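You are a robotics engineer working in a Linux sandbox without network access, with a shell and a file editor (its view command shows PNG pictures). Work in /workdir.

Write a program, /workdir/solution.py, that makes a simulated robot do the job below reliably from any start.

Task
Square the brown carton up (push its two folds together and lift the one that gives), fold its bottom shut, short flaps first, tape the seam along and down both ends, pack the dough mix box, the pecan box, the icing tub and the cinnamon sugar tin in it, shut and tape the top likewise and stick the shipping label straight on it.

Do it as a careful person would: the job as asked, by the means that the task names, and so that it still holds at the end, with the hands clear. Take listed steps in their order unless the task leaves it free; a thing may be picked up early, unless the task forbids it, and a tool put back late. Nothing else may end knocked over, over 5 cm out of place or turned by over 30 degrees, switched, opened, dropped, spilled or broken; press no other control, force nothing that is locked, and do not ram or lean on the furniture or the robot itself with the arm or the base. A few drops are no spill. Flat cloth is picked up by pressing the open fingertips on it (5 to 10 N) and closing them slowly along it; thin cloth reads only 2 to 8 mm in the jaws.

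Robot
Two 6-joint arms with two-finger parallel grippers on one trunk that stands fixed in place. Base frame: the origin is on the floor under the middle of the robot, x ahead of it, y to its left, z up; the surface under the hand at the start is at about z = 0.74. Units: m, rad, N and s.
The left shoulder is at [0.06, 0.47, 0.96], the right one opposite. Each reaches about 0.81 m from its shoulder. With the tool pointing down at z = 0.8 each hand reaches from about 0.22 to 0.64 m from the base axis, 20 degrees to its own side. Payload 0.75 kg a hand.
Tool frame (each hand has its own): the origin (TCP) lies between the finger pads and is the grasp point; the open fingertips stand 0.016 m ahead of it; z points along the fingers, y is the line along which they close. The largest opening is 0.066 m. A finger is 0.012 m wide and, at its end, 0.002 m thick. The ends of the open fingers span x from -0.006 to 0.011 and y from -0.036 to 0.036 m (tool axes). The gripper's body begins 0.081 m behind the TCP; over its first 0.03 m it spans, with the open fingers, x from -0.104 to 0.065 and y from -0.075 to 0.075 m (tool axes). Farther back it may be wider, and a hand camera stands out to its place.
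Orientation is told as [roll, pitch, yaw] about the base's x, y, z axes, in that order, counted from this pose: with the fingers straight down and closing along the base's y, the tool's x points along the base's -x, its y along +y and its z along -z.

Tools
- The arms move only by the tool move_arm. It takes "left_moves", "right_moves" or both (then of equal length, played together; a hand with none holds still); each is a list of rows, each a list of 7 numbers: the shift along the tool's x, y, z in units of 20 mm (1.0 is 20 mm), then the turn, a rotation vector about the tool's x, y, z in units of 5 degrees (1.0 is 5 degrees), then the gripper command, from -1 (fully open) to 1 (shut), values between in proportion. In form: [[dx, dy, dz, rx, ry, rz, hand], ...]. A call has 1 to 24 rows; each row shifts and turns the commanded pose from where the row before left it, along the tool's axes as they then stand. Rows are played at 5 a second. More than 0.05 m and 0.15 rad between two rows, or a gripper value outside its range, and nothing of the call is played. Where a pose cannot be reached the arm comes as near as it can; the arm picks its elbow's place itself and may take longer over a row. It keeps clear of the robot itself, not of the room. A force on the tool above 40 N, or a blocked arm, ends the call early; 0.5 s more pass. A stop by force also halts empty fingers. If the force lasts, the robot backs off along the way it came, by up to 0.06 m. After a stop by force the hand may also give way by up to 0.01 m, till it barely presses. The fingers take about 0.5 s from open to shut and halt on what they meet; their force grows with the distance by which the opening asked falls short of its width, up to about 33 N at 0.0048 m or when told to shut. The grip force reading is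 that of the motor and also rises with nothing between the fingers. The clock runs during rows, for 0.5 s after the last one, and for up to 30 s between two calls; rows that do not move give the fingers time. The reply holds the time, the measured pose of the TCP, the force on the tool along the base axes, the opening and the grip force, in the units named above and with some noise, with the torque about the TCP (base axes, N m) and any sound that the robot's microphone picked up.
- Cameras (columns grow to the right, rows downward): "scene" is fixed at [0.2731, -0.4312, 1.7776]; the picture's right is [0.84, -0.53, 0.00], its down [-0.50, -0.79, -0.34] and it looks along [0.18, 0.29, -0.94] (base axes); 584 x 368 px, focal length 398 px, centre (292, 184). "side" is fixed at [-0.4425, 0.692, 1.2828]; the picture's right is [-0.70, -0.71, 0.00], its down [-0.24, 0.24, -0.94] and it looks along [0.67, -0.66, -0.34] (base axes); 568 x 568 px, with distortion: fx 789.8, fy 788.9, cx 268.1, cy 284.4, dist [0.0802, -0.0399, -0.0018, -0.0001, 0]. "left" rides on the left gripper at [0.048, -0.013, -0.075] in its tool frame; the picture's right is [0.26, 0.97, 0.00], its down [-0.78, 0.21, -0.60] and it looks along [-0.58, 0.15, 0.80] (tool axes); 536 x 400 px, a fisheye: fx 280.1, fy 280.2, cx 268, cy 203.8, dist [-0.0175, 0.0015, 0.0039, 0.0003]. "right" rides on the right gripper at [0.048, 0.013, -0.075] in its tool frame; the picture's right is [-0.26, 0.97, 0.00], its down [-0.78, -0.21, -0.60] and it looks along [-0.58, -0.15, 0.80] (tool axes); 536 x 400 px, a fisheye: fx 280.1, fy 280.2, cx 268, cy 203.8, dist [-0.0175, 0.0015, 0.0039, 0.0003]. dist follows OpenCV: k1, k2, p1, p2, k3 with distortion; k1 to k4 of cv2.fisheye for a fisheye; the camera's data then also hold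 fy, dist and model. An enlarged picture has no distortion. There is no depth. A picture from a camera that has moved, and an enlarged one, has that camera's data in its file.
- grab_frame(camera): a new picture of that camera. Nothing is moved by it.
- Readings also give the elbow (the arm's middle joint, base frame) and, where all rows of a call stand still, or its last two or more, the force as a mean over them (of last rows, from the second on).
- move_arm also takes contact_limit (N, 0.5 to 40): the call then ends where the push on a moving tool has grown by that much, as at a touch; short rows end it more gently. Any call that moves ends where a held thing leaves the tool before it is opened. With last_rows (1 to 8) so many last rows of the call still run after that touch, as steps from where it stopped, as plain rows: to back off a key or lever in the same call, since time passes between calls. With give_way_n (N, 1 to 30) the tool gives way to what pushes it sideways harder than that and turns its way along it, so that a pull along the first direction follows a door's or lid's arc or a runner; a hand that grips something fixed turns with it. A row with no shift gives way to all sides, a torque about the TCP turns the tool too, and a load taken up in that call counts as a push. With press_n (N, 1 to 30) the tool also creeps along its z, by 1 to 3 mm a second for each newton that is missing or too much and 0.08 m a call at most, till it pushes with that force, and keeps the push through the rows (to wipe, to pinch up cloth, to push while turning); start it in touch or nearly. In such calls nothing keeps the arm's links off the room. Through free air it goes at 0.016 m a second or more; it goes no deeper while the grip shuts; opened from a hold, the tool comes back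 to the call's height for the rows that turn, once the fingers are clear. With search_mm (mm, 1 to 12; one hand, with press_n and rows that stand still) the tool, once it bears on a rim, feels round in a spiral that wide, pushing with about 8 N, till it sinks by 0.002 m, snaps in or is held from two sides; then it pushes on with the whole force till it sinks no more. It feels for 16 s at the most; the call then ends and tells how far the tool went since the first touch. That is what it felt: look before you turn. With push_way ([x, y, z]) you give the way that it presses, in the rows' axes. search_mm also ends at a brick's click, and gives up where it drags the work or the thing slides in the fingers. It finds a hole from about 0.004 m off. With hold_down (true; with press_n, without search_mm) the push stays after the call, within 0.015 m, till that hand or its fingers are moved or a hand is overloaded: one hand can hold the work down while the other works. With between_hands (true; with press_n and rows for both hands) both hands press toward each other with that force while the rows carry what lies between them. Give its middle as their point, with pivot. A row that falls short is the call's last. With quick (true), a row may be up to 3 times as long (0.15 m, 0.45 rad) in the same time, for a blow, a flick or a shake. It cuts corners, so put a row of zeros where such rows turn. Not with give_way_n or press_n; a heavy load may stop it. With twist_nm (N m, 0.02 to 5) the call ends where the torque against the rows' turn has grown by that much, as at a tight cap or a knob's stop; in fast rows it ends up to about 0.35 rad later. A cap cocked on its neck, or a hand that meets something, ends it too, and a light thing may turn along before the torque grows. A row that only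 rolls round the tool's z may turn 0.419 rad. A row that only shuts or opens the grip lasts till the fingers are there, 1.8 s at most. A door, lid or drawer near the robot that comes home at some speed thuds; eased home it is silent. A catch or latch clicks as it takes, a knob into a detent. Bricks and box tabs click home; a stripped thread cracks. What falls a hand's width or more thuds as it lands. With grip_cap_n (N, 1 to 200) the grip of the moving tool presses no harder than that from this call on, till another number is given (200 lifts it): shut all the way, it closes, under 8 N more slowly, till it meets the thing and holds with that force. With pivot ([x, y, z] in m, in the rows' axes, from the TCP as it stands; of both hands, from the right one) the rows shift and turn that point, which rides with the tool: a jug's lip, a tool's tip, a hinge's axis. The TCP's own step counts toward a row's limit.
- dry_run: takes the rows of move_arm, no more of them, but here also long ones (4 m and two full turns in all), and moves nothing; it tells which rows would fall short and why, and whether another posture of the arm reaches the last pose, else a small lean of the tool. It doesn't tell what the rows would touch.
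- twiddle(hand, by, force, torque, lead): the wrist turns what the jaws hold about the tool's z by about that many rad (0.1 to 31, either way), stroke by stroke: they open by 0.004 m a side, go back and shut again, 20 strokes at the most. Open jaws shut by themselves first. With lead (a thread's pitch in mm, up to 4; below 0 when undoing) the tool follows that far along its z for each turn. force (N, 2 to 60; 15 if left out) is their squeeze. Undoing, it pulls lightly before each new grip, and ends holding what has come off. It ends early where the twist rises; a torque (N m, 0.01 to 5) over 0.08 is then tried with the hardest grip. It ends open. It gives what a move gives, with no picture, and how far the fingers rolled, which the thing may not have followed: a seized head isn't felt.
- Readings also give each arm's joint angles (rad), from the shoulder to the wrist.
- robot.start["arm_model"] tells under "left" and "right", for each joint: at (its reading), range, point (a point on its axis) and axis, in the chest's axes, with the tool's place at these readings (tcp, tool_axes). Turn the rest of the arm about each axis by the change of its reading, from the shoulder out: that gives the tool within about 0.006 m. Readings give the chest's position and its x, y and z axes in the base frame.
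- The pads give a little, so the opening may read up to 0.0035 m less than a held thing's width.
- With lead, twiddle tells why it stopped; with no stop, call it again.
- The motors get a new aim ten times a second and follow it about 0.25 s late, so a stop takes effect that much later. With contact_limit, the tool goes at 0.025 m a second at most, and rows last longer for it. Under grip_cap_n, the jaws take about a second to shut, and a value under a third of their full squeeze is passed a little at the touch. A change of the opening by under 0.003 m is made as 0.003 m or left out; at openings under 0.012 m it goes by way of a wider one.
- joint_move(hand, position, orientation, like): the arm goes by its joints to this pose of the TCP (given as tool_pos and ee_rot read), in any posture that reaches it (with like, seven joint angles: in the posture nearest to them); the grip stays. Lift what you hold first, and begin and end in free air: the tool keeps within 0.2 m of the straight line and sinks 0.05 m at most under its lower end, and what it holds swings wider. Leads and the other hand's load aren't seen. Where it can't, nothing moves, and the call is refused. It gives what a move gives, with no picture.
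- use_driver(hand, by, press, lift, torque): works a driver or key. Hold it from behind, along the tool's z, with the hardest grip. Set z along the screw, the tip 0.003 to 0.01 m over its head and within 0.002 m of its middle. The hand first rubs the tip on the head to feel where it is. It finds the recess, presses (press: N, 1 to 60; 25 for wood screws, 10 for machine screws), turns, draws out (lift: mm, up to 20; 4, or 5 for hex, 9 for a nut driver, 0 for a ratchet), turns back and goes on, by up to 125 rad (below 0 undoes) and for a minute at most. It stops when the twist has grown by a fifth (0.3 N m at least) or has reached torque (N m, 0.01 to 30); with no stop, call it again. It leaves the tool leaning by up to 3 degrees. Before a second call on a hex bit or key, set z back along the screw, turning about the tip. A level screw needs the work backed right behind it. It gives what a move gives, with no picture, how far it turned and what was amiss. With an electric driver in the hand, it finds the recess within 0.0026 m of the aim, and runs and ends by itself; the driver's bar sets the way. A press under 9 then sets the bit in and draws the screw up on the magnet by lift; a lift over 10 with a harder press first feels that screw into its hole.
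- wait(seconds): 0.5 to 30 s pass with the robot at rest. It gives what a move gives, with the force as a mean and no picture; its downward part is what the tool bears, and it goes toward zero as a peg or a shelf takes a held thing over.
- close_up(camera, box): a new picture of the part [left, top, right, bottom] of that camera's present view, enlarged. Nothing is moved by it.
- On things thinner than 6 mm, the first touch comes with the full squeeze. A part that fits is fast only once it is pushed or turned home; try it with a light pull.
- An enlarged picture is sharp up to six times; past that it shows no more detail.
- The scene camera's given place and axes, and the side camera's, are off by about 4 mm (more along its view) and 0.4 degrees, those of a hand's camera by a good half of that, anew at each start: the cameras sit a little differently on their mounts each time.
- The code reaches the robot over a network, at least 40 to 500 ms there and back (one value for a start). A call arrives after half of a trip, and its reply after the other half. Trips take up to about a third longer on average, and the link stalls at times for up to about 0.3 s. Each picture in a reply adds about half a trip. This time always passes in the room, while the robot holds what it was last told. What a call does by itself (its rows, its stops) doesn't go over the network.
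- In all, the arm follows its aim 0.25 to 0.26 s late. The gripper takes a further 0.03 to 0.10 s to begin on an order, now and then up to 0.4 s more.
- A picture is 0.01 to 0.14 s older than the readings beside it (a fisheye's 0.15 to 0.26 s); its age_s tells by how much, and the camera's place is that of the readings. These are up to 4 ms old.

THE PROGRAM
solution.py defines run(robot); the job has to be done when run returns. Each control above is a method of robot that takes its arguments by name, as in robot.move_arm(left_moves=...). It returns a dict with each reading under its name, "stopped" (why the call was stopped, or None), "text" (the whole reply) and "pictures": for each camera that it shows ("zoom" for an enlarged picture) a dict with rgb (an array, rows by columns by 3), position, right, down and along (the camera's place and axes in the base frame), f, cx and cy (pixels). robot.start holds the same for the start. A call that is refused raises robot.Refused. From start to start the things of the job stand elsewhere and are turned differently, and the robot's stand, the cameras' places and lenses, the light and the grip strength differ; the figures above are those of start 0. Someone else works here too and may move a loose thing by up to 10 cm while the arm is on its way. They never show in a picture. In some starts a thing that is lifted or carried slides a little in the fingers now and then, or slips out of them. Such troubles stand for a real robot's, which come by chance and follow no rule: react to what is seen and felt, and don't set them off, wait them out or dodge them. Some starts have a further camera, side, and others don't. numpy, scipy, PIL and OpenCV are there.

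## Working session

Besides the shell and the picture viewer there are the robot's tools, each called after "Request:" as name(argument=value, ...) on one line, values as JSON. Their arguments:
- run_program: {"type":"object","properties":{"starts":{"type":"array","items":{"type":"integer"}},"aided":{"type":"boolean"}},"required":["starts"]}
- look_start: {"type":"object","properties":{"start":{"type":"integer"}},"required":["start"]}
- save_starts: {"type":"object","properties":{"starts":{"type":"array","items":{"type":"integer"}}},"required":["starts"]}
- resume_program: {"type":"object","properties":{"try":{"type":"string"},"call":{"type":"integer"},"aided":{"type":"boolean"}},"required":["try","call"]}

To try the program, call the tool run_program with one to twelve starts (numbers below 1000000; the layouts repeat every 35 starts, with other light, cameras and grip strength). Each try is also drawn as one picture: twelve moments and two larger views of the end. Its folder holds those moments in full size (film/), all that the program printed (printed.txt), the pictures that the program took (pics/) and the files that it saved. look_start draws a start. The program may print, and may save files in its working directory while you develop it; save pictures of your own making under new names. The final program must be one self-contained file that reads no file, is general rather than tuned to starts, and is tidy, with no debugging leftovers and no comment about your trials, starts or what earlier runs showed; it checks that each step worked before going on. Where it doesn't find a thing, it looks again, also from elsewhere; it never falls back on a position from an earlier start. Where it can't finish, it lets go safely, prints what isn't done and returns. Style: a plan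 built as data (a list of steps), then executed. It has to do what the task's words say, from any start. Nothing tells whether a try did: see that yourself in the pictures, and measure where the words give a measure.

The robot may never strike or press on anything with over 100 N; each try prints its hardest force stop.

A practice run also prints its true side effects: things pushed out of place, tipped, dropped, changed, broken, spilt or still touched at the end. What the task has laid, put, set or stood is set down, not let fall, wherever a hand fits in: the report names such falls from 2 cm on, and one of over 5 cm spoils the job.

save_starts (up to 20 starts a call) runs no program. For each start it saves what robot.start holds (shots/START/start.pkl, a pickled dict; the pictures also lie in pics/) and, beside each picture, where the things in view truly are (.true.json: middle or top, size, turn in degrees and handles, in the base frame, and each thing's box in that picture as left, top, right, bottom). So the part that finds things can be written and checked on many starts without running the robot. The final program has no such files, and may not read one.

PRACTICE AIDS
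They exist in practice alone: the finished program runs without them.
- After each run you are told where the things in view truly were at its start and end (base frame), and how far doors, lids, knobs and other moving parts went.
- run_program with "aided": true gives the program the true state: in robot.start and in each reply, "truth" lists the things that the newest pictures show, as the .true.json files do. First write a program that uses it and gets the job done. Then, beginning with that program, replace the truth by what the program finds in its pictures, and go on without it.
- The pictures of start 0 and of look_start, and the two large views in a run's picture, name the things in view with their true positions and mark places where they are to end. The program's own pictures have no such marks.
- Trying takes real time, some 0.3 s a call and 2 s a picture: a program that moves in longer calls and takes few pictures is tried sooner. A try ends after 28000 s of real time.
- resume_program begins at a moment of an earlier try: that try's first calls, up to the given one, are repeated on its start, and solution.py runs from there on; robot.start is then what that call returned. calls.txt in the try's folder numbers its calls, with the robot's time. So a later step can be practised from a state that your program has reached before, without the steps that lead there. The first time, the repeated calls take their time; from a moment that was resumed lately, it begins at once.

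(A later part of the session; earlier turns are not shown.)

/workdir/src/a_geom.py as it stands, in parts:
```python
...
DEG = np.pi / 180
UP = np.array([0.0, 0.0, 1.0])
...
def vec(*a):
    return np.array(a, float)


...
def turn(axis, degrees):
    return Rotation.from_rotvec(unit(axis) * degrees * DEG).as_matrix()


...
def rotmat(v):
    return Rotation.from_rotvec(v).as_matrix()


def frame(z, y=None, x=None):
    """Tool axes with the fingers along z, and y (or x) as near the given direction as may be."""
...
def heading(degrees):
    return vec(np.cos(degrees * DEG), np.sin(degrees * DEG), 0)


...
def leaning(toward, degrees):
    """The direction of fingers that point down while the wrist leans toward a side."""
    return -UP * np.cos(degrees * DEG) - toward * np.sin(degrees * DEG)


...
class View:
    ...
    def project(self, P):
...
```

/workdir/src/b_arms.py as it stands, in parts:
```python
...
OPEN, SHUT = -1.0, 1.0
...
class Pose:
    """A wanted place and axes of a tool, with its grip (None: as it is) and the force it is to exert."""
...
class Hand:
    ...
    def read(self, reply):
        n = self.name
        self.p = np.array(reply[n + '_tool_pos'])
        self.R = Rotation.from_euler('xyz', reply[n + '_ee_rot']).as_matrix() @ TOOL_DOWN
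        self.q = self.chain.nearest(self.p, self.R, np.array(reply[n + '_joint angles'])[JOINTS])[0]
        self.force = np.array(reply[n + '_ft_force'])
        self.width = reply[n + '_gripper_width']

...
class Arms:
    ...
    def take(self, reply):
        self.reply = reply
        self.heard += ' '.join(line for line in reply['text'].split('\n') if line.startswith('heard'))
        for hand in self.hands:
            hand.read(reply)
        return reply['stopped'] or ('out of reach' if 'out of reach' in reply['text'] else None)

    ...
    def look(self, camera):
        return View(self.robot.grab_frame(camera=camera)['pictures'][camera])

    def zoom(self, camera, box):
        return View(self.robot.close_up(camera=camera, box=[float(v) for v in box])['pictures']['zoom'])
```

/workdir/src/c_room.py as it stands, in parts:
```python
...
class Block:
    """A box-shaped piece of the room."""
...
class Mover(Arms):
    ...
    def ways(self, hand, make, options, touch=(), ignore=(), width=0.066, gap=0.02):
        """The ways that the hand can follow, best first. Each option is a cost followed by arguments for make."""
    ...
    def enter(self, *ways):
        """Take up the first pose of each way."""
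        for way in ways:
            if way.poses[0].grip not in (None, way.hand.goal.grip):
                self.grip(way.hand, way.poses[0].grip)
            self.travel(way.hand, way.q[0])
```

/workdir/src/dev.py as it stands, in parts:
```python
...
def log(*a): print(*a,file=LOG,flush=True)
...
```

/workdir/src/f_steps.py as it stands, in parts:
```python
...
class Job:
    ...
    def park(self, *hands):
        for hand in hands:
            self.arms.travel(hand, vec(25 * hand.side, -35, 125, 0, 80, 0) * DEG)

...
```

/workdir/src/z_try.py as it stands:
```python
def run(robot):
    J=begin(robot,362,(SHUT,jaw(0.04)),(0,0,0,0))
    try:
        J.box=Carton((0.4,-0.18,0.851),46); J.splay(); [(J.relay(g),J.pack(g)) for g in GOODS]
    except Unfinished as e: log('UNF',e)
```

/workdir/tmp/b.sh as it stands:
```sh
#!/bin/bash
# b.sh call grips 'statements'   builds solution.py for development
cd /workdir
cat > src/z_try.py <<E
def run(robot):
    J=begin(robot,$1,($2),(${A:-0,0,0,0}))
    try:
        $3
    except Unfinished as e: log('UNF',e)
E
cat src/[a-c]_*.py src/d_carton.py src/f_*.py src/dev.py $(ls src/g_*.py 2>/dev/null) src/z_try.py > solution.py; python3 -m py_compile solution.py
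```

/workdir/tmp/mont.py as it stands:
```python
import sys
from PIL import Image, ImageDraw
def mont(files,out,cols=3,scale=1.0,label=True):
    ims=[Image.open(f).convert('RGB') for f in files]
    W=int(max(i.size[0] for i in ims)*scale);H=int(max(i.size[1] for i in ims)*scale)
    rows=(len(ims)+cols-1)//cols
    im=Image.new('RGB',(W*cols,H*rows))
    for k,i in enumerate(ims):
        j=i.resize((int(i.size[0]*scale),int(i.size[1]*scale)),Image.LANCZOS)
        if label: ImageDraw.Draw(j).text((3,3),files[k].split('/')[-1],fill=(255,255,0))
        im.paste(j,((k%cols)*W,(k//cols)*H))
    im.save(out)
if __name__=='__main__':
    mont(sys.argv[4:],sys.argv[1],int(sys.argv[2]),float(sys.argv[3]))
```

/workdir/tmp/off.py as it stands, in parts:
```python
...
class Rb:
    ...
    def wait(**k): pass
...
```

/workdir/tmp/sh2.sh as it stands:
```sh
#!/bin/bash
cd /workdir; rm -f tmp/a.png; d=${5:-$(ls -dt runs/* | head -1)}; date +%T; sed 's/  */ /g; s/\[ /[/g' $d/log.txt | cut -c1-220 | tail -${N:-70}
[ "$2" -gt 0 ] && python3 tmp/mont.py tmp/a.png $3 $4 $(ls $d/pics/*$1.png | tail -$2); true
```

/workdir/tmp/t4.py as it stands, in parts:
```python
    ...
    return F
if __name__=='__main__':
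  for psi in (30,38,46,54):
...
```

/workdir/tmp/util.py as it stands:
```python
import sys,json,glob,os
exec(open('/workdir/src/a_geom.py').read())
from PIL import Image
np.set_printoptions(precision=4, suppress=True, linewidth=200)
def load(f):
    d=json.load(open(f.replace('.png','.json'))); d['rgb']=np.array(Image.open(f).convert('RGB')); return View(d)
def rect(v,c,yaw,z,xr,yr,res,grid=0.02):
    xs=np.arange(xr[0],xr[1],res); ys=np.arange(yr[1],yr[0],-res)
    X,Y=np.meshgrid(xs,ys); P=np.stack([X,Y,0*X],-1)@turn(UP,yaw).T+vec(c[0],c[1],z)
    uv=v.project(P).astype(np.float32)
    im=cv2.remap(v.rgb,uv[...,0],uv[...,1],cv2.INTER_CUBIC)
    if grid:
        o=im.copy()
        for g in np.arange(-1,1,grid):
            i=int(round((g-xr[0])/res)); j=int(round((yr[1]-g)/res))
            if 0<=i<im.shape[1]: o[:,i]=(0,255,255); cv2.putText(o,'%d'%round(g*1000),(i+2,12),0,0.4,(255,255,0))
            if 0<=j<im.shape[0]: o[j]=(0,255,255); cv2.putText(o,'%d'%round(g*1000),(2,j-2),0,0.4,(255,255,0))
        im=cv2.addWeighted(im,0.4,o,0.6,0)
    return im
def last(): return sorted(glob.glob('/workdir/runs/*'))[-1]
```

```bash
cd /workdir && tmp/sh2.sh zoom 12 4 0.55
```

```text
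17:43:52
 lying [0.465, -0.17, 0.915] -90.0 180
T1 r (15, 1, -0.01, 25, 91) m1.96 q[76 -11 136 -85 53 34]
pinch #353 |r e[2 0 5] F[0 2 -4] w4 BOX471,-170,918/y-90/t177 Fb90 Ft-15 cin337,292,-157/0 dou397,391,-158/0 ici333,458,-163/0 lb90 lw92 pec269,357,-166/0 rb90
carried #356 |r e[-1 1 -1] F[-8 -2 0] w2 BOX484,-311,811/y-86/t91
stood #362 |r e[1 -3 0] F[12 5 0] w40 BOX485,-313,797/y-87/t90
 box [0.3979 -0.314 0.851 ] 3 [0, 0.3, -1.2, 1.1] top 0.853
 (62, 20) fl0 room 0.05@0 q5 16@6 jump 0.26 gap 20@1 [] q[69 62 23 -3 33 4]
 (62, 20) fl1 room -0.03@0 q5 16@6 jump 0.26 gap 20@1 [] q[69 62 23 177 -33 -176]
 (62, 5) fl1 room -0.05@0 q5 16@6 jump 0.27 gap 24@1 [] q[65 68 11 -157 -43 154]
 (62, 5) fl0 room -0.05@0 q5 16@6 jump 0.27 gap 24@1 [] q[65 68 11 23 43 -26]
UNF the left hand has no free way within its reach
```

Request:
resume_program(try="086_start24", call=360, aided=true)

```text
start 24: the program ran to its end; ended at 743 s after 263 calls; force stops 0; side effects: kit pecans is still touched; kit icing is still touched; picture: runs/088_start24/film.png
truly, at the start (base frame, m): brown carton middle [0.382, -0.01, 0.742], turned -92.0 degrees; dough mix box middle [0.395, 0.377, 0.779], turned -72.0 degrees; brown carton inside top [0.332, -0.008, 0.828], turned -92.0 degrees; pecan box middle [0.33, 0.262, 0.771], turned -72.0 degrees; icing tub middle [0.302, 0.378, 0.774], turned -75.0 degrees; cinnamon sugar tin middle [0.424, 0.265, 0.78], turned -75.0 degrees; shipping label middle [0.524, 0.175, 0.815], turned -99.0 degrees; brown carton left wall middle [0.383, 0.026, 0.749], turned to 2.0 degrees (shut 90.0, open 0.0); brown carton left bottom flap middle [0.288, 0.029, 0.749], turned to 0.0 degrees (shut 90.0, open 0.0); brown carton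 front bottom flap middle [0.283, -0.006, 0.742], turned to 0.0 degrees (shut 90.0, open 0.0); packing board middle [0.361, 0.323, 0.742], turned -75.0 degrees; brown carton back wall middle [0.375, -0.179, 0.752], turned to 178.0 degrees (shut 90.0, open 0.0); brown carton back bottom flap middle [0.277, -0.176, 0.752], turned to 0.0 degrees (shut 90.0, open 0.0); brown carton left top flap middle [0.478, 0.022, 0.749], turned to 0.0 degrees (shut 90.0, open 0.0); brown carton front top flap middle [0.481, -0.013, 0.742], turned to 0.0 degrees (shut 90.0, open 0.0); brown carton back top flap middle [0.474, -0.183, 0.752], turned to 0.0 degrees (shut 90.0, open 0.0)
truly, at the end (base frame, m): brown carton middle [0.452, -0.135, 0.798], turned -57.0 degrees; dough mix box middle [0.37, -0.241, 0.781], turned -35.0 degrees; brown carton inside top [0.379, -0.182, 0.748], turned -57.0 degrees; pecan box middle [0.079, 0.001, 0.859], turned -150.0 degrees; icing tub middle [0.05, 0.05, 0.859], turned -151.0 degrees; cinnamon sugar tin middle [0.439, -0.192, 0.782], turned -17.0 degrees; shipping label middle [0.524, 0.175, 0.815], turned -99.0 degrees; brown carton front top flap middle [0.459, -0.131, 0.896], turned to -10.9 degrees (shut 90.0, open 0.0); brown carton right top flap middle [0.442, -0.282, 0.892], turned to 0.4 degrees (shut 90.0, open 0.0); brown carton back top flap middle [0.288, -0.232, 0.893], turned to -22.4 degrees (shut 90.0, open 0.0); brown carton left top flap middle [0.311, -0.076, 0.892], turned to -1.4 degrees (shut 90.0, open 0.0); brown carton right wall middle [0.442, -0.282, 0.797], turned to 92.1 degrees (shut 90.0, open 0.0); brown carton back wall middle [0.302, -0.223, 0.797], turned to 87.9 degrees (shut 90.0, open 0.0); brown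 carton left wall middle [0.311, -0.077, 0.797], turned to 92.1 degrees (shut 90.0, open 0.0); brown carton right bottom flap middle [0.421, -0.245, 0.746], turned to 89.7 degrees (shut 90.0, open 0.0); brown carton front bottom flap middle [0.415, -0.158, 0.742], turned to 89.9 degrees (shut 90.0, open 0.0)
truly, parts that move: brown carton left wall turns from 90 (shut) to 0 (open) degrees: 2 at the start, 2 to 92.1 on the way, 92.1 at the end; brown carton left bottom flap turns from 90 (shut) to 0 (open) degrees: 0 at the start, 0 to 89.8 on the way, 89.7 at the end; brown carton front bottom flap turns from 90 (shut) to 0 (open) degrees: 0 at the start, 0 to 90 on the way, 89.9 at the end; brown carton back wall turns from 90 (shut) to 0 (open) degrees: 178 at the start, 87.9 to 178 on the way, 87.9 at the end; brown carton back bottom flap turns from 90 (shut) to 0 (open) degrees: 0 at the start, 0 to 90 on the way, 89.9 at the end; brown carton left top flap turns from 90 (shut) to 0 (open) degrees: 0 at the start, -3.4 to 0.1 on the way, -1.4 at the end; brown carton front top flap turns from 90 (shut) to 0 (open) degrees: 0 at the start, -26.8 to 0.8 on the way, -10.9 at the end; brown carton back top flap turns from 90 (shut) to 0 (open) degrees: 0 at the start, -49.7 to 1.1 on the way, -22.4 at the end
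```

```bash
cd /workdir && tmp/sh2.sh zoom 12 4 0.55
```

```text
17:50:51
 box [0.402 -0.1859 0.851 ] 49 [0, 0.4, 0, 1.1] top 0.853
splay l (45, 0, -1) m1.89 q[66 36 63 -26 42 -142] | r (1, 15) m1.74 q[44 6 96 0 77 161]
in #380 |l e[-14 -10 3] F[4 -19 -1] w0 |r e[2 3 1] F[12 11 1] w66 BOX460,-125,798/y-41/t90 Fb90 Ft-9 Kb90 Kt-12 cin353,281,-71/0 dou418,377,-72/0 ici357,448,-77/0 lb90 lw92 pec289,350,-80/0
wide #382 |l e[-12 -15 17] F[-4 -12 11] w0 |r e[4 2 4] F[10 11 3] w66 BOX451,-133,797/y-55/t90 Ft-27 Kt-50 lt-3
splayed #384 |l e[0 2 -4] F[2 -2 -6] w0 |r e[-1 -1 1] F[0 0 -7] w66 BOX453,-133,797/y-57/t90 Ft-11 Kt-23
pick l (15, 180) m1.98 q[5 3 124 19 48 -79]
grasp #393 |r e[0 0 4] F[2 1 -4] w66 dou421,376,-72/0
relay l (0,) m1.97 q[81 24 68 15 91 -99]
down #400 |l e[1 -1 0] F[0 -2 2] w52 |r e[0 0 6] F[3 1 -2] w66 dou-78,364,29/2 lb90 pec288,349,-80/0 rb90
0.013594026209364132
let go #409 |l e[0 -1 3] F[0 1 -5] w62 |r e[0 0 6] F[2 2 -2] w66 dou-79,365,16/0
 box [0.3782 -0.1773 0.851 ] 34 [-1.4, 0.4, -11.0, -22.6] top 0.853
pick r (-12, 0) m1.97 q[80 24 76 12 83 80]
grasp #423 |r e[0 -2 0] F[0 -3 6] w52 Fb90 cin283,343,-71/0 dou-153,316,16/0 ici243,505,-77/0 pec202,392,-80/0
pack r (12,) m1.94 q[45 16 75 -11 95 -80]
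down #431 |r e[0 1 0] F[2 3 2] w52 dou-22,-39,-51/9 rb90
0.014859764778424645
let go #440 |r e[0 0 2] F[6 6 -4] w62 BOX452,-133,798/y-57/t90 dou-27,-40,-68/6
pick l (15, 180) m1.98 q[30 1 131 17 38 -56]
grasp #448 |r e[-2 -1 2] F[4 3 -2] w66 dou-30,-43,-70/0 lw92 pec207,391,-80/0
relay l (30,) m1.98 q[82 18 79 14 77 -71]
down #456 |l e[-1 -1 1] F[0 -2 2] w45 |r e[-2 -1 5] F[0 1 -3] w66 Kb90 pec-152,312,21/1 rb90
0.013197719231464263
let go #465 |l e[-2 0 3] F[0 1 -4] w56 |r e[-2 -1 6] F[2 1 -2] w66 pec-152,314,8/0
 box [0.3778 -0.1777 0.851 ] 33 [-1.4, 0.4, -11.0, -22.6] top 0.853
pick r (-12, 180) m1.98 q[95 18 87 -12 70 -112]
grasp #477 |r e[7 4 16] F[1 -14 20] w0 Fb90 cin281,345,-71/0 dou-29,-43,-70/0 ici241,506,-77/0 lb90 pec-152,319,9/12
pack r (12,) m1.93 q[41 14 82 12 80 96]
down #483 |r e[0 2 1] F[2 1 5] w0 pec-153,312,8/0 rb90
None
let go #499 |r e[-2 1 0] F[-4 -4 6] w56 BOX453,-133,797/y-57/t90 dou-37,-48,-70/0
pick l (15, 180) m1.97 q[6 -10 143 21 44 -84]
grasp #508 |r e[-1 0 4] F[2 1 -3] w66 BOX453,-133,798/y-57/t90 Kt-22 dou-38,-48,-70/0 ici245,505,-77/0
relay l (0,) m1.98 q[81 24 70 15 89 -99]
down #516 |l e[-1 -5 22] F[1 -1 23] w53 |r e[-1 1 6] F[2 2 -2] w66 Fb90 ici-158,308,61/0 pec-153,312,6/0
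0.021195685686607162
let go #527 |l e[-2 -8 21] F[1 -7 9] w64 |r e[-1 0 6] F[2 2 -1] w66 ici-158,313,63/5 pec-152,315,8/5
 box [0.3789 -0.178 0.851 ] 33 [-1.4, 0.4, -11.0, -22.5] top 0.853
pick r (-12, 0) m1.99 q[81 23 69 12 90 79]
grasp #543 |r e[-5 6 19] F[1 0 23] w0 Kb90 cin280,346,-71/0 dou-39,-47,-70/0 ici-148,345,59/8 pec-153,317,8/7
pack r (12,) m1.99 q[41 15 78 12 88 98]
down #548 |r e[1 2 2] F[2 2 4] w0 ici-150,371,8/89 pec-153,313,8/0 rb90
None
let go #564 |r e[0 2 0] F[3 2 5] w64 
pick l (15, 240) m1.98 q[32 9 116 -6 40 20]
grasp #572 |r e[1 -1 3] F[4 4 -2] w64 cin281,347,-71/1
relay l (90,) m1.98 q[87 12 85 1 68 -3]
down #579 |l e[0 -6 16] F[0 -3 19] w43 |r e[1 -1 4] F[3 4 -1] w64 Kb90 cin-157,312,67/1 lb90 pec-153,313,7/1
0.03137331075570733
let go #594 |l e[-4 -9 19] F[-1 -8 7] w56 |r e[1 -1 6] F[3 1 0] w64 cin-156,311,68/0 pec-153,313,7/0
 box [0.3782 -0.177 0.851 ] 33 [-1.4, 0.4, -11.0, -22.5] top 0.853
pick r (-12, 330) m1.99 q[80 25 63 12 94 77]
grasp #606 |r e[0 0 -3] F[1 0 2] w43 Fb90 cin-153,319,69/0 dou-39,-48,-70/0 ici-150,370,8/89 pec-152,314,8/0
pack r (12,) m1.94 q[44 14 78 -12 87 -78]
down #612 |r e[1 -1 1] F[1 1 4] w43 cin38,-46,-43/16 pec-153,313,8/0 rb90
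0.020888534672504466
let go #623 |r e[1 -1 0] F[3 3 -4] w56 BOX452,-135,798/y-57/t90 cin39,-47,-67/6 dou-42,-49,-70/0
```

View /workdir/runs/088_start24/film.png

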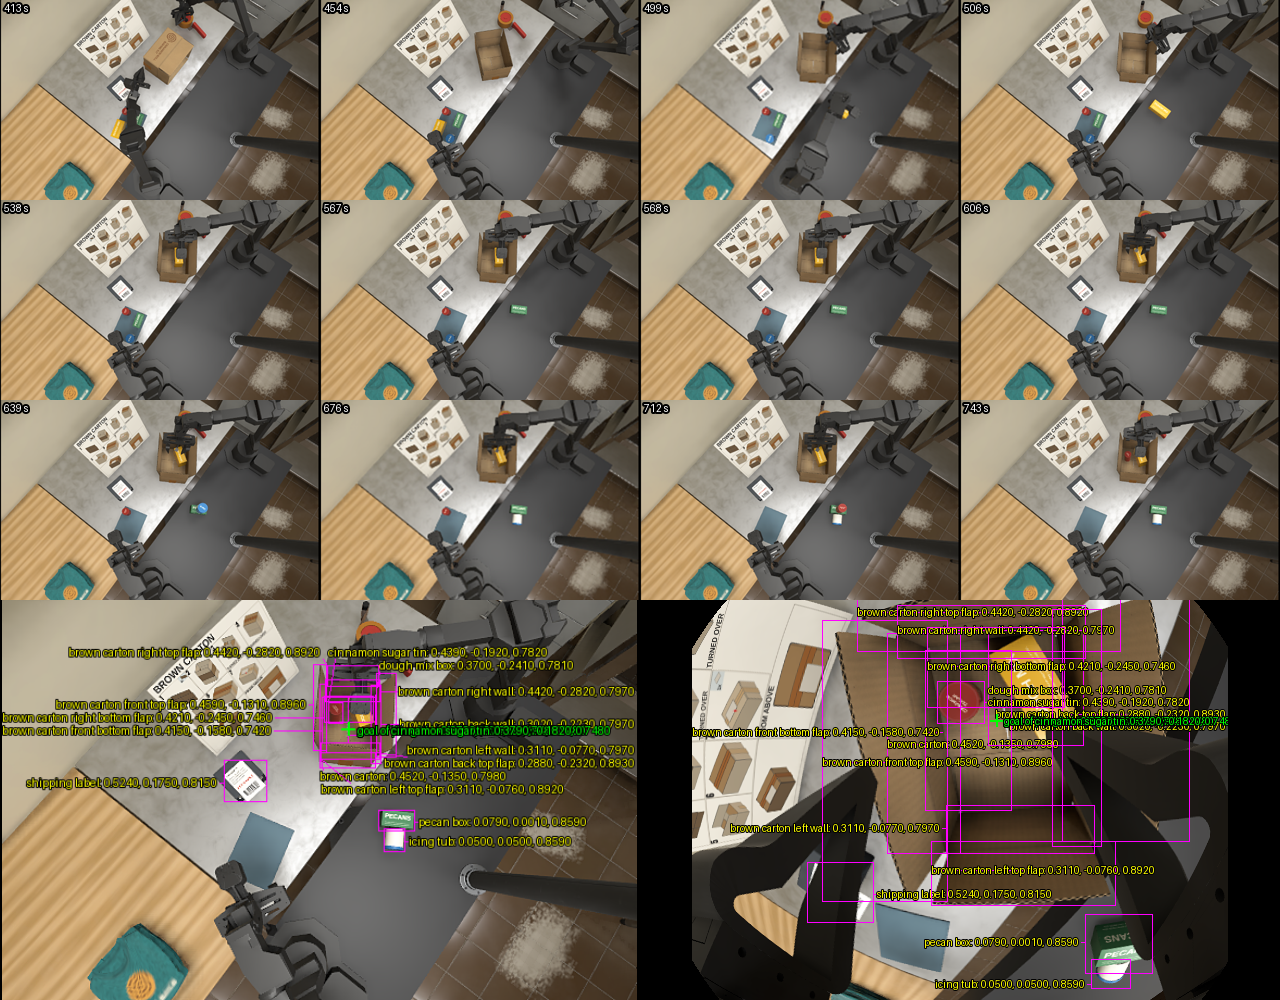

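```bash
cd /workdir
cat shots/24/pics/000_left.true.json | head -c 2500; echo; cat shots/24/pics/000_left.json; ls runs/088_start24/pics | head -5; python3 -c "
import pickle
d=pickle.load(open('shots/24/start.pkl','rb')); print(d.keys()); print(d['arm_model']['left'])"
```

```text
{"time_s": 0.0, "things": [{"name": "brown carton", "centre": [0.382, -0.01, 0.742], "size": [0.24, 0.111, 0.004], "yaw": -92.0, "tilt": 0, "foot_top_z": [0.74, 0.743], "box": [72, 17, 107, 99]}, {"name": "dough mix box", "centre": [0.395, 0.377, 0.779], "size": [0.11, 0.052, 0.068], "yaw": -72.0, "tilt": 0, "foot_top_z": [0.745, 0.813], "box": [210, 71, 323, 132]}, {"name": "brown carton inside", "top": [0.332, -0.008, 0.828], "size": [0.228, 0.158], "yaw": -92.0}, {"name": "pecan box", "centre": [0.33, 0.262, 0.771], "size": [0.09, 0.046, 0.052], "yaw": -72.0, "tilt": 0, "foot_top_z": [0.745, 0.797], "box": [127, -2, 230, 57]}, {"name": "icing tub", "centre": [0.302, 0.378, 0.774], "size": [0.054, 0.054, 0.058], "yaw": -75.0, "tilt": 0, "foot_top_z": [0.745, 0.803], "box": [263, -5, 321, 47]}, {"name": "cinnamon sugar tin", "centre": [0.424, 0.265, 0.78], "size": [0.046, 0.046, 0.07], "yaw": -75.0, "tilt": 0, "foot_top_z": [0.745, 0.815], "box": [142, 79, 199, 130]}, {"name": "shipping label", "centre": [0.524, 0.175, 0.815], "size": [0.076, 0.114, 0.0], "yaw": -99.0, "tilt": 0, "foot_top_z": [0.814, 0.816], "box": [78, 124, 111, 146]}, {"name": "brown carton left wall", "centre": [0.383, 0.026, 0.749], "moves": "turns", "axis": [-1.0, 0.04, 0.0], "pivot": [0.38, -0.059, 0.75], "now": 2.0, "shut_open": [90.0, 0.0], "box": [-11, -13, 115, 121]}, {"name": "brown carton left bottom flap", "centre": [0.288, 0.029, 0.749], "handles": [[0.253, 0.003, 0.75]], "moves": "turns", "axis": [-0.04, -1.0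, 0.03], "pivot": [0.331, 0.027, 0.749], "now": 0.0, "shut_open": [90.0, 0.0], "box": [-17, -70, 129, 70]}, {"name": "brown carton front bottom flap", "centre": [0.283, -0.006, 0.742], "handles": [[0.25, 0.034, 0.742]], "moves": "turns", "axis": [0.04, 1.0, 0.0], "pivot": [0.326, -0.007, 0.742], "now": 0.0, "shut_open": [90.0, 0.0], "box": [-18, -72, 131, 69]}, {"name": "packing board", "centre": [0.361, 0.323, 0.742], "size": [0.21, 0.16, 0.005], "yaw": -75.0, "tilt": 0, "foot_top_z": [0.74, 0.745], "box": [130, -4, 331, 125]}, {"name": "brown carton back wall", "centre": [0.375, -0.179, 0.752], "moves": "turns", "axis": [-1.0, 0.04, 0.0], "pivot": [0.371, -0.299, 0.75], "now": 178.0, "shut_open": [90.0, 0.0], "box": [-37, -4, 46, 112]}, {"name": "brown carton back bottom flap", "centre": [0.277, -0.176, 0.752], "handles": [[0.24, -0.213, 0.752]], "moves": "turns", "axis": [-0.04, -1.0, 0.0], "pivot": [0.32, -0.177, 0.752], "now": 0.0, "shut_open": [90.0, 0.0], "box":
{"position": [0.3186, 0.3679, 1.0976], "right": [-0.2544, 0.9671, 0.007], "down": [0.7838, 0.2019, 0.5873], "along": [0.5666, 0.1549, -0.8093], "f": 280.1, "cx": 268.0, "cy": 203.8, "fy": 280.2, "dist": [-0.0175, 0.0015, 0.0039, 0.0003], "model": "fisheye", "age_s": 0.213}412_zoom.json
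412_zoom.png
419_side.json
419_side.png
420_scene.json
dict_keys(['stopped', 'text', 't', 'left_tool_pos', 'left_ee_rot', 'left_ft_force', 'left_ft_torque', 'left_gripper_width', 'left_finger_force', 'left_joint angles', 'left_elbow', 'right_tool_pos', 'right_ee_rot', 'right_ft_force', 'right_ft_torque', 'right_gripper_width', 'right_finger_force', 'right_joint angles', 'right_elbow', 'chest position', 'chest axes', 'pictures', 'arm_model'])
{'at': [0.28309, -0.11589, 0.0, 1.82806, 0.00105, 1.44409, 0.28135], 'range': [[-3.05433, 3.05433], [-1.81514, 1.22173], [0.0, 0.0], [0.03491, 3.10669], [-3.05433, 3.05433], [-1.8326, 2.19911], [-3.05433, 3.05433]], 'point': [[0.06, 0.47, -0.048], [0.06, 0.47, 0.0], [0.06, 0.47, 0.0], [0.0835, 0.4632, 0.3049], [0.2736, 0.4079, 0.2767], [0.3687, 0.3802, 0.2627], [0.3672, 0.3805, 0.1579]], 'axis': [[0.0, 0.0, -1.0], [0.2793, 0.9602, 0.0], [0.0, 0.0, 0.0], [0.2793, 0.9602, 0.0], [-0.9507, 0.2765, 0.1407], [0.2791, 0.9603, -0.0011], [0.0142, -0.003, 0.9999]], 'slides': [False, False, False, False, False, False, False], 'tcp': [0.3659, 0.3808, 0.0629], 'tool_axes': [[-0.9999, 0.0007, 0.0134], [0.0007, 1.0, 0.003], [-0.0134, 0.003, -0.9999]]}
```

```bash
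cd /workdir && cat > tmp/truecam.py <<'E'
exec(open('/workdir/tmp/util.py').read())
import itertools
SIGN=np.array(list(itertools.product((-1,1),repeat=3)))
NAMES=('dough mix box','pecan box','icing tub','cinnamon sugar tin','shipping label','packing board','brown carton')
def moved(V,x):
    W=copy.copy(V); W.p=V.p+x[:3]; W.R=rotmat(x[3:6])@V.R; return W
def truecam(V,things,names=NAMES):
    T=[t for t in things if t['name'] in names and 'box' in t and t.get('tilt',0)==0]
    C=[np.array(t['centre'])+(SIGN*np.array(t['size'])/2)@turn(UP,t['yaw']).T for t in T]
    def res(x):
        W=moved(V,x); r=[]
        for t,c in zip(T,C):
            uv=W.project(c)+0.5; r+=list(np.r_[uv.min(0),uv.max(0)]-t['box'])
        return np.r_[r,x[:3]/0.1,x[3:]/1]
    s=least_squares(res,np.zeros(6),loss='soft_l1',x_scale=0.01)
    cov=np.linalg.inv(s.jac.T@s.jac)*0.4**2
    return moved(V,s.x),s.x,s.fun[:-6],np.sqrt(np.diag(cov))
if __name__=='__main__':
    for s in (24,3,6,16,27):
        for cam in ('scene','left'):
            f=f'/workdir/shots/{s}/pics/000_{cam}.png'; V=load(f); W,x,r,sd=truecam(V,json.load(open(f.replace('.png','.true.json')))['things'])
            print(s,cam,np.round(x[:3]*1000,1),np.round(x[3:]/DEG,2),'n',len(r),'rms %.2f'%r.std(),np.round(sd[:3]*1000,1),np.round(sd[3:]/DEG,2))
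E
python3 tmp/truecam.py
```

```text
24 scene [59.3 27.8 26.3] [-1.59  3.53 -0.84] n 24 rms 2.96 [17.  19.7  4.9] [1.03 0.91 0.32]
24 left [  4.4  35.2 -16.7] [-9.43  1.03 -0.25] n 28 rms 17.55 [2.  1.7 1.2] [0.34 0.36 0.14]
3 scene [-1.9 40.4 26.4] [-2.29  0.22 -0.07] n 24 rms 6.33 [15.8 15.6  5. ] [0.81 0.82 0.36]
3 left [ 9.6 14.1  4.5] [-3.01  2.13  0.39] n 28 rms 8.13 [2.5 1.6 2. ] [0.24 0.48 0.22]
6 scene [13.3  7.6  6.7] [-0.39  0.93 -0.39] n 24 rms 0.30 [10.1 12.1  3.7] [0.65 0.56 0.25]
6 left [-0.9 18.3 -0.5] [-5.34  0.72  0.86] n 28 rms 20.43 [1.6 2.2 0.9] [0.4  0.3  0.15]
16 scene [-39.4  14.9  22.7] [-0.79 -1.63 -1.39] n 20 rms 4.23 [23.9 18.2 11.3] [0.9  1.19 0.51]
16 left [15.2 20.2 24.2] [-4.91  0.4  -1.03] n 28 rms 16.60 [2.2 3.3 1.9] [0.59 0.41 0.13]
27 scene [ -8.6 -19.3  22.1] [ 0.33 -0.05  0.25] n 24 rms 2.81 [22.6 18.   9.7] [0.97 1.09 0.54]
27 left [-5.8 -3.7 -2.8] [ 2.01 -3.31 -4.7 ] n 24 rms 2.99 [2.5 2.5 1.9] [0.37 0.39 0.15]
```

```bash
cd /workdir && python3 - <<'E'
exec(open('tmp/truecam.py').read().split("if __name__")[0])
for s in (24,16):
  for cam in ('scene','left'):
    f=f'/workdir/shots/{s}/pics/000_{cam}.png'; V=load(f); T=[t for t in json.load(open(f.replace('.png','.true.json')))['things'] if t['name'] in NAMES]
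    for t in T:
        c=np.array(t['centre'])+(SIGN*np.array(t['size'])/2)@turn(UP,t['yaw']).T
        lo,hi=c.min(0),c.max(0); a=(lo+hi)/2+SIGN*(hi-lo)/2
        bx=lambda c:np.r_[V.project(c).min(0),V.project(c).max(0)]+0.5
        print(s,cam,t['name'][:8],t['box'],np.round(bx(c)-t['box']).astype(int),np.round(bx(a)-t['box']).astype(int))
E
```

```text
Traceback (most recent call last):
  File "<stdin>", line 9, in <module>
KeyError: 'box'
```

```bash
cd /workdir && cat > src/g_cal.py <<'E'
import pickle
def survey_data(J,n=22):
    A=J.arms; rng=np.random.default_rng(1); D=[]
    A.room['stuff']=[Block((0.45,0,0.78),(0.5,1.4,0.1)),Block((0.8,0,0.95),(0.25,1.4,0.5))]
    J.park(J.left,J.right)
    V=A.look('scene'); D.append(('scene',V,None))
    for P in [(0.42,y,0.75) for y in (-0.35,-0.1,0.15)]:
        c=V.project(vec(*P)); H,W=V.rgb.shape[:2]; h=vec(W,H)/6; c=np.clip(c,h,vec(W,H)-h)
        D.append(('scene',A.zoom('scene',(*(c-h),*(c+h))),None))
    for h in A.hands:
        k=0
        while k<n:
            tgt=vec(rng.uniform(0.38,0.52),rng.uniform(-0.22,0.2),0.75)
            d=leaning(heading(rng.uniform(0,360)),rng.uniform(0,45))
            C=frame(d,x=heading(rng.uniform(0,360)))
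            M=frame(vec(-0.58,0.15*h.side,0.8),x=vec(1,0,0))
            R=C@M.T; p=tgt-d*rng.uniform(0.24,0.36)-R@vec(0.048,-0.013*h.side,-0.075)
            W=A.ways(h,lambda:[Pose(p,R,OPEN)],[(0,)])
            if not W or W[0].merit<1.3: continue
            w=W[rng.integers(len(W))]
            try: A.enter(w)
            except Unfinished as e: log(e); continue
            A.take(A.robot.wait(seconds=0.5)); V=A.look(h.name); k+=1
            D.append((h.name,V,dict(q=h.q,p=h.p,R=h.R,goal=h.goal_q,way=h.way,raw=A.reply[h.name+'_joint angles'])))
        J.park(h)
    pickle.dump(dict(shots=[(n,vars(V),r) for n,V,r in D],start={k:v for k,v in A.robot.start.items() if k!='pictures'}),open('cal.pkl','wb'))
E
tmp/b.sh 0 'OPEN,OPEN' 'survey_data(J)'
```

```text
(no output)
```

Request:
run_program(starts=[24,16,3], aided=true)

```text
start 24: the program ran to its end; ended at 281 s after 224 calls; force stops 0; side effects: none; picture: runs/089_start24/film.png
truly, at the start (base frame, m): brown carton middle [0.382, -0.01, 0.742], turned -92.0 degrees; dough mix box middle [0.395, 0.377, 0.779], turned -72.0 degrees; brown carton inside top [0.332, -0.008, 0.828], turned -92.0 degrees; pecan box middle [0.33, 0.262, 0.771], turned -72.0 degrees; icing tub middle [0.302, 0.378, 0.774], turned -75.0 degrees; cinnamon sugar tin middle [0.424, 0.265, 0.78], turned -75.0 degrees; shipping label middle [0.524, 0.175, 0.815], turned -99.0 degrees; brown carton left wall middle [0.383, 0.026, 0.749], turned to 2.0 degrees (shut 90.0, open 0.0); brown carton left bottom flap middle [0.288, 0.029, 0.749], turned to 0.0 degrees (shut 90.0, open 0.0); brown carton front bottom flap middle [0.283, -0.006, 0.742], turned to 0.0 degrees (shut 90.0, open 0.0); packing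 board middle [0.361, 0.323, 0.742], turned -75.0 degrees; brown carton back wall middle [0.375, -0.179, 0.752], turned to 178.0 degrees (shut 90.0, open 0.0); brown carton back bottom flap middle [0.277, -0.176, 0.752], turned to 0.0 degrees (shut 90.0, open 0.0); brown carton left top flap middle [0.478, 0.022, 0.749], turned to 0.0 degrees (shut 90.0, open 0.0); brown carton front top flap middle [0.481, -0.013, 0.742], turned to 0.0 degrees (shut 90.0, open 0.0); brown carton back top flap middle [0.474, -0.183, 0.752], turned to 0.0 degrees (shut 90.0, open 0.0)
truly, at the end (base frame, m): brown carton middle [0.382, -0.01, 0.742], turned -92.0 degrees; dough mix box middle [0.395, 0.377, 0.779], turned -72.0 degrees; brown carton inside top [0.332, -0.008, 0.828], turned -92.0 degrees; pecan box middle [0.33, 0.262, 0.771], turned -72.0 degrees; icing tub middle [0.302, 0.378, 0.774], turned -75.0 degrees; cinnamon sugar tin middle [0.424, 0.265, 0.78], turned -75.0 degrees; shipping label middle [0.524, 0.175, 0.815], turned -99.0 degrees; packing board middle [0.361, 0.323, 0.742], turned -75.0 degrees; red tape gun middle [0.468, -0.492, 0.769], turned -6.0 degrees
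truly, parts that move: brown carton left wall turns from 90 (shut) to 0 (open) degrees: 2 at the start, 2 to 2 on the way, 2 at the end; brown carton left bottom flap turns from 90 (shut) to 0 (open) degrees: 0 at the start, 0 to 0 on the way, 0 at the end; brown carton front bottom flap turns from 90 (shut) to 0 (open) degrees: 0 at the start, 0 to 0 on the way, 0 at the end; brown carton back wall turns from 90 (shut) to 0 (open) degrees: 178 at the start, 178 to 178 on the way, 178 at the end; brown carton back bottom flap turns from 90 (shut) to 0 (open) degrees: 0 at the start, 0 to 0 on the way, 0 at the end; brown carton left top flap turns from 90 (shut) to 0 (open) degrees: 0 at the start, 0 to 0 on the way, 0 at the end; brown carton front top flap turns from 90 (shut) to 0 (open) degrees: 0 at the start, 0 to 0 on the way, 0 at the end; brown carton back top flap turns from 90 (shut) to 0 (open) degrees: 0 at the start, 0 to 0 on the way, 0 at the end

start 16: the program ran to its end; ended at 324 s after 225 calls; force stops 0; side effects: none; picture: runs/089_start16/film.png
truly, at the start (base frame, m): brown carton middle [0.431, -0.074, 0.742], turned -81.0 degrees; dough mix box middle [0.353, 0.255, 0.779], turned 83.0 degrees; brown carton inside top [0.382, -0.082, 0.828], turned -81.0 degrees; pecan box middle [0.46, 0.332, 0.771], turned 83.0 degrees; icing tub middle [0.437, 0.214, 0.774], turned 80.0 degrees; cinnamon sugar tin middle [0.373, 0.368, 0.78], turned 80.0 degrees; shipping label middle [0.603, 0.167, 0.815], turned -82.0 degrees; packing board middle [0.406, 0.289, 0.742], turned 80.0 degrees; brown carton left bottom flap middle [0.332, -0.054, 0.749], turned to 0.0 degrees (shut 90.0, open 0.0); brown carton front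 bottom flap middle [0.333, -0.089, 0.742], turned to 0.0 degrees (shut 90.0, open 0.0); brown carton left wall middle [0.426, -0.039, 0.749], turned to 2.0 degrees (shut 90.0, open 0.0); label feeder middle [0.629, 0.171, 0.777], turned -82.0 degrees; brown carton left top flap middle [0.52, -0.025, 0.749], turned to 0.0 degrees (shut 90.0, open 0.0); brown carton back bottom flap middle [0.359, -0.257, 0.752], turned to 0.0 degrees (shut 90.0, open 0.0); brown carton front top flap middle [0.529, -0.059, 0.742], turned to 0.0 degrees (shut 90.0, open 0.0); brown carton back wall middle [0.457, -0.242, 0.752], turned to 178.0 degrees (shut 90.0, open 0.0)
truly, at the end (base frame, m): brown carton middle [0.431, -0.074, 0.742], turned -81.0 degrees; dough mix box middle [0.353, 0.255, 0.779], turned 83.0 degrees; brown carton inside top [0.382, -0.082, 0.828], turned -81.0 degrees; pecan box middle [0.46, 0.332, 0.771], turned 83.0 degrees; icing tub middle [0.437, 0.214, 0.774], turned 80.0 degrees; cinnamon sugar tin middle [0.373, 0.368, 0.78], turned 80.0 degrees; shipping label middle [0.603, 0.167, 0.815], turned -82.0 degrees; packing board middle [0.406, 0.289, 0.742], turned 80.0 degrees; red tape gun middle [0.465, -0.546, 0.769], turned 9.0 degrees; brown carton right bottom flap middle [0.368, -0.291, 0.745], turned to -0.0 degrees (shut 90.0, open 0.0); brown carton back bottom flap middle [0.359, -0.257, 0.752], turned to 0.0 degrees (shut 90.0, open 0.0)
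truly, parts that move: brown carton left bottom flap turns from 90 (shut) to 0 (open) degrees: 0 at the start, 0 to 0 on the way, 0 at the end; brown carton front bottom flap turns from 90 (shut) to 0 (open) degrees: 0 at the start, 0 to 0 on the way, 0 at the end; brown carton left wall turns from 90 (shut) to 0 (open) degrees: 2 at the start, 2 to 2 on the way, 2 at the end; brown carton left top flap turns from 90 (shut) to 0 (open) degrees: 0 at the start, 0 to 0 on the way, 0 at the end; brown carton back bottom flap turns from 90 (shut) to 0 (open) degrees: 0 at the start, 0 to 0 on the way, 0 at the end; brown carton front top flap turns from 90 (shut) to 0 (open) degrees: 0 at the start, 0 to 0 on the way, 0 at the end; brown carton back wall turns from 90 (shut) to 0 (open) degrees: 178 at the start, 178 to 178 on the way, 178 at the end; brown carton right bottom flap turns from 90 (shut) to 0 (open) degrees: -0 at the start, -0 to -0 on the way, -0 at the end

start 3: the program ran to its end; ended at 278 s after 221 calls; force stops 1, the hardest at 40 N; side effects: none; picture: runs/089_start3/film.png
truly, at the start (base frame, m): brown carton middle [0.457, -0.083, 0.742], turned -89.0 degrees; dough mix box middle [0.44, 0.229, 0.779], turned -87.0 degrees; brown carton inside top [0.408, -0.084, 0.828], turned -89.0 degrees; pecan box middle [0.348, 0.135, 0.771], turned -87.0 degrees; icing tub middle [0.35, 0.255, 0.774], turned -90.0 degrees; cinnamon sugar tin middle [0.44, 0.114, 0.78], turned -90.0 degrees; shipping label middle [0.556, 0.182, 0.815], turned -80.0 degrees; packing board middle [0.394, 0.187, 0.742], turned -90.0 degrees; brown carton front bottom flap middle [0.359, -0.085, 0.742], turned to 0.0 degrees (shut 90.0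, open 0.0); brown carton left bottom flap middle [0.362, -0.049, 0.749], turned to 0.0 degrees (shut 90.0, open 0.0); brown carton back bottom flap middle [0.361, -0.254, 0.752], turned to 0.0 degrees (shut 90.0, open 0.0); brown carton left wall middle [0.457, -0.048, 0.749], turned to 2.0 degrees (shut 90.0, open 0.0); brown carton right bottom flap middle [0.365, -0.289, 0.745], turned to -0.0 degrees (shut 90.0, open 0.0); label feeder middle [0.582, 0.186, 0.777], turned -80.0 degrees; brown carton back wall middle [0.459, -0.253, 0.752], turned to 178.0 degrees (shut 90.0, open 0.0); brown carton right wall middle [0.46, -0.289, 0.745], turned to 2.0 degrees (shut 90.0, open 0.0)
truly, at the end (base frame, m): brown carton middle [0.457, -0.083, 0.742], turned -89.0 degrees; dough mix box middle [0.44, 0.229, 0.779], turned -87.0 degrees; brown carton inside top [0.408, -0.084, 0.828], turned -89.0 degrees; pecan box middle [0.348, 0.135, 0.771], turned -87.0 degrees; icing tub middle [0.35, 0.255, 0.774], turned -90.0 degrees; cinnamon sugar tin middle [0.44, 0.114, 0.78], turned -90.0 degrees; shipping label middle [0.556, 0.182, 0.815], turned -80.0 degrees; brown carton left top flap middle [0.552, -0.047, 0.749], turned to 0.0 degrees (shut 90.0, open 0.0); brown carton front top flap middle [0.556, -0.082, 0.742], turned to 0.0 degrees (shut 90.0, open 0.0); brown carton left wall middle [0.457, -0.048, 0.749], turned to 2.0 degrees (shut 90.0, open 0.0); carton leaflet middle [0.793, -0.043, 0.873], turned -89.0 degrees; label feeder middle [0.582, 0.186, 0.777], turned -80.0 degrees; brown carton left bottom flap middle [0.362, -0.049, 0.749], turned to 0.0 degrees (shut 90.0, open 0.0); brown carton front bottom flap middle [0.359, -0.085, 0.742], turned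 to 0.0 degrees (shut 90.0, open 0.0); brown carton back top flap middle [0.558, -0.252, 0.752], turned to 0.0 degrees (shut 90.0, open 0.0); brown carton back wall middle [0.459, -0.253, 0.752], turned to 178.0 degrees (shut 90.0, open 0.0)
truly, parts that move: brown carton front bottom flap turns from 90 (shut) to 0 (open) degrees: 0 at the start, 0 to 0 on the way, 0 at the end; brown carton left bottom flap turns from 90 (shut) to 0 (open) degrees: 0 at the start, 0 to 0 on the way, 0 at the end; brown carton back bottom flap turns from 90 (shut) to 0 (open) degrees: 0 at the start, 0 to 0 on the way, 0 at the end; brown carton left wall turns from 90 (shut) to 0 (open) degrees: 2 at the start, 2 to 2 on the way, 2 at the end; brown carton right bottom flap turns from 90 (shut) to 0 (open) degrees: -0 at the start, -0 to -0 on the way, -0 at the end; brown carton back wall turns from 90 (shut) to 0 (open) degrees: 178 at the start, 178 to 178 on the way, 178 at the end; brown carton right wall turns from 90 (shut) to 0 (open) degrees: 2 at the start, 2 to 2 on the way, 2 at the end; brown carton left top flap turns from 90 (shut) to 0 (open) degrees: 0 at the start, 0 to 0 on the way, 0 at the end
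```

```bash
cd /workdir && cat runs/089_start3/log.txt; grep -n -i -B1 -A1 "stop\|force" runs/089_start3/calls.txt | cut -c1-400 | head; head -c 600 runs/089_start3/calls.txt; python3 tmp/mont.py tmp/a.png 4 0.6 $(ls runs/089_start3/pics/*left.png | head -4) $(ls runs/089_start3/pics/*right.png | head -4) $(ls runs/089_start3/pics/*zoom.png | head -3) $(ls runs/089_start3/pics/*scene.png | tail -1)
```

```text
UNF the right arm was stopped on its way: stopped (right hand): the force on the tool passed its limit at 40 N (the readings are from after the stop); the commanded pose is now the measured one
1 0.8 s joint_move
2 1.5 s joint_move
3 2.7 s joint_move
4 3.9 s joint_move
5 5.2 s joint_move
6 6.4 s joint_move
7 7.7 s joint_move
8 7.8 s grab_frame
9 7.8 s close_up
10 8.0 s close_up
11 8.1 s close_up
12 9.7 s joint_move
13 11.2 s joint_move
14 12.8 s joint_move
15 14.4 s joint_move
16 15.4 s wait
17 15.5 s grab_frame
18 17.1 s joint_move
19 19.5 s joint_move
20 20.6 s wait
21 20.7 s grab_frame
22 22.0 s joint_move
23 23.3 s joint_move
24 24.4 s wait
25 24.4 s grab_frame
26 25.9 s joint_move
27 27.0 s wait
28 27.1 s grab_frame
29 28.8 s joint_move
30 30.4 s joint_move
31 32.4 s joint_move
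```

View /workdir/tmp/a.png

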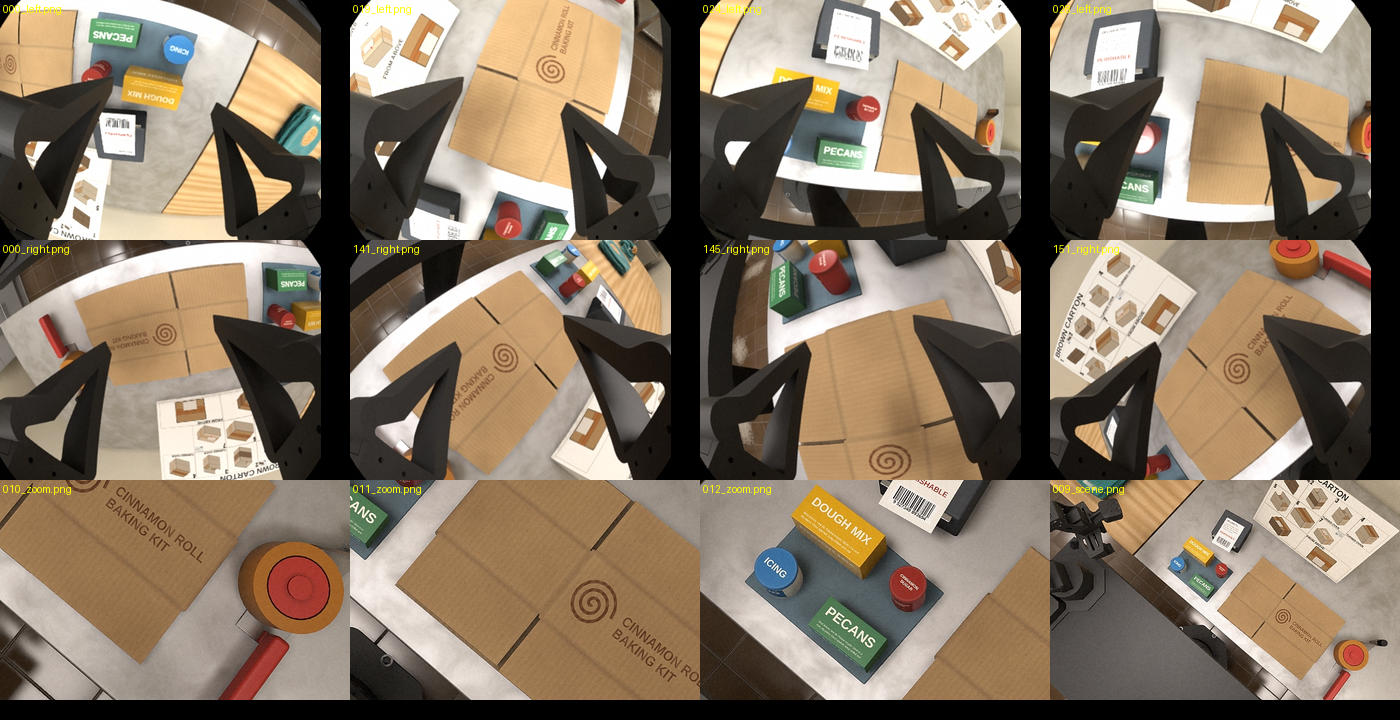

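```bash
cd /workdir && tail -8 runs/089_start3/calls.txt; ls runs/089_start3/film; python3 tmp/mont.py tmp/a.png 2 1.0 $(ls runs/089_start3/film/* | tail -3) $(ls runs/089_start3/pics/*right.png | tail -1)
```

```text
214 269.6 s joint_move
215 270.7 s wait
216 270.7 s grab_frame
217 272.9 s joint_move
218 275.1 s joint_move
219 276.1 s wait
220 276.2 s grab_frame
221 277.7 s joint_move
00_0s.png
01_13s.png
02_32s.png
03_58s.png
04_75s.png
05_93s.png
06_112s.png
07_135s.png
08_161s.png
09_202s.png
10_237s.png
11_278s.png
```

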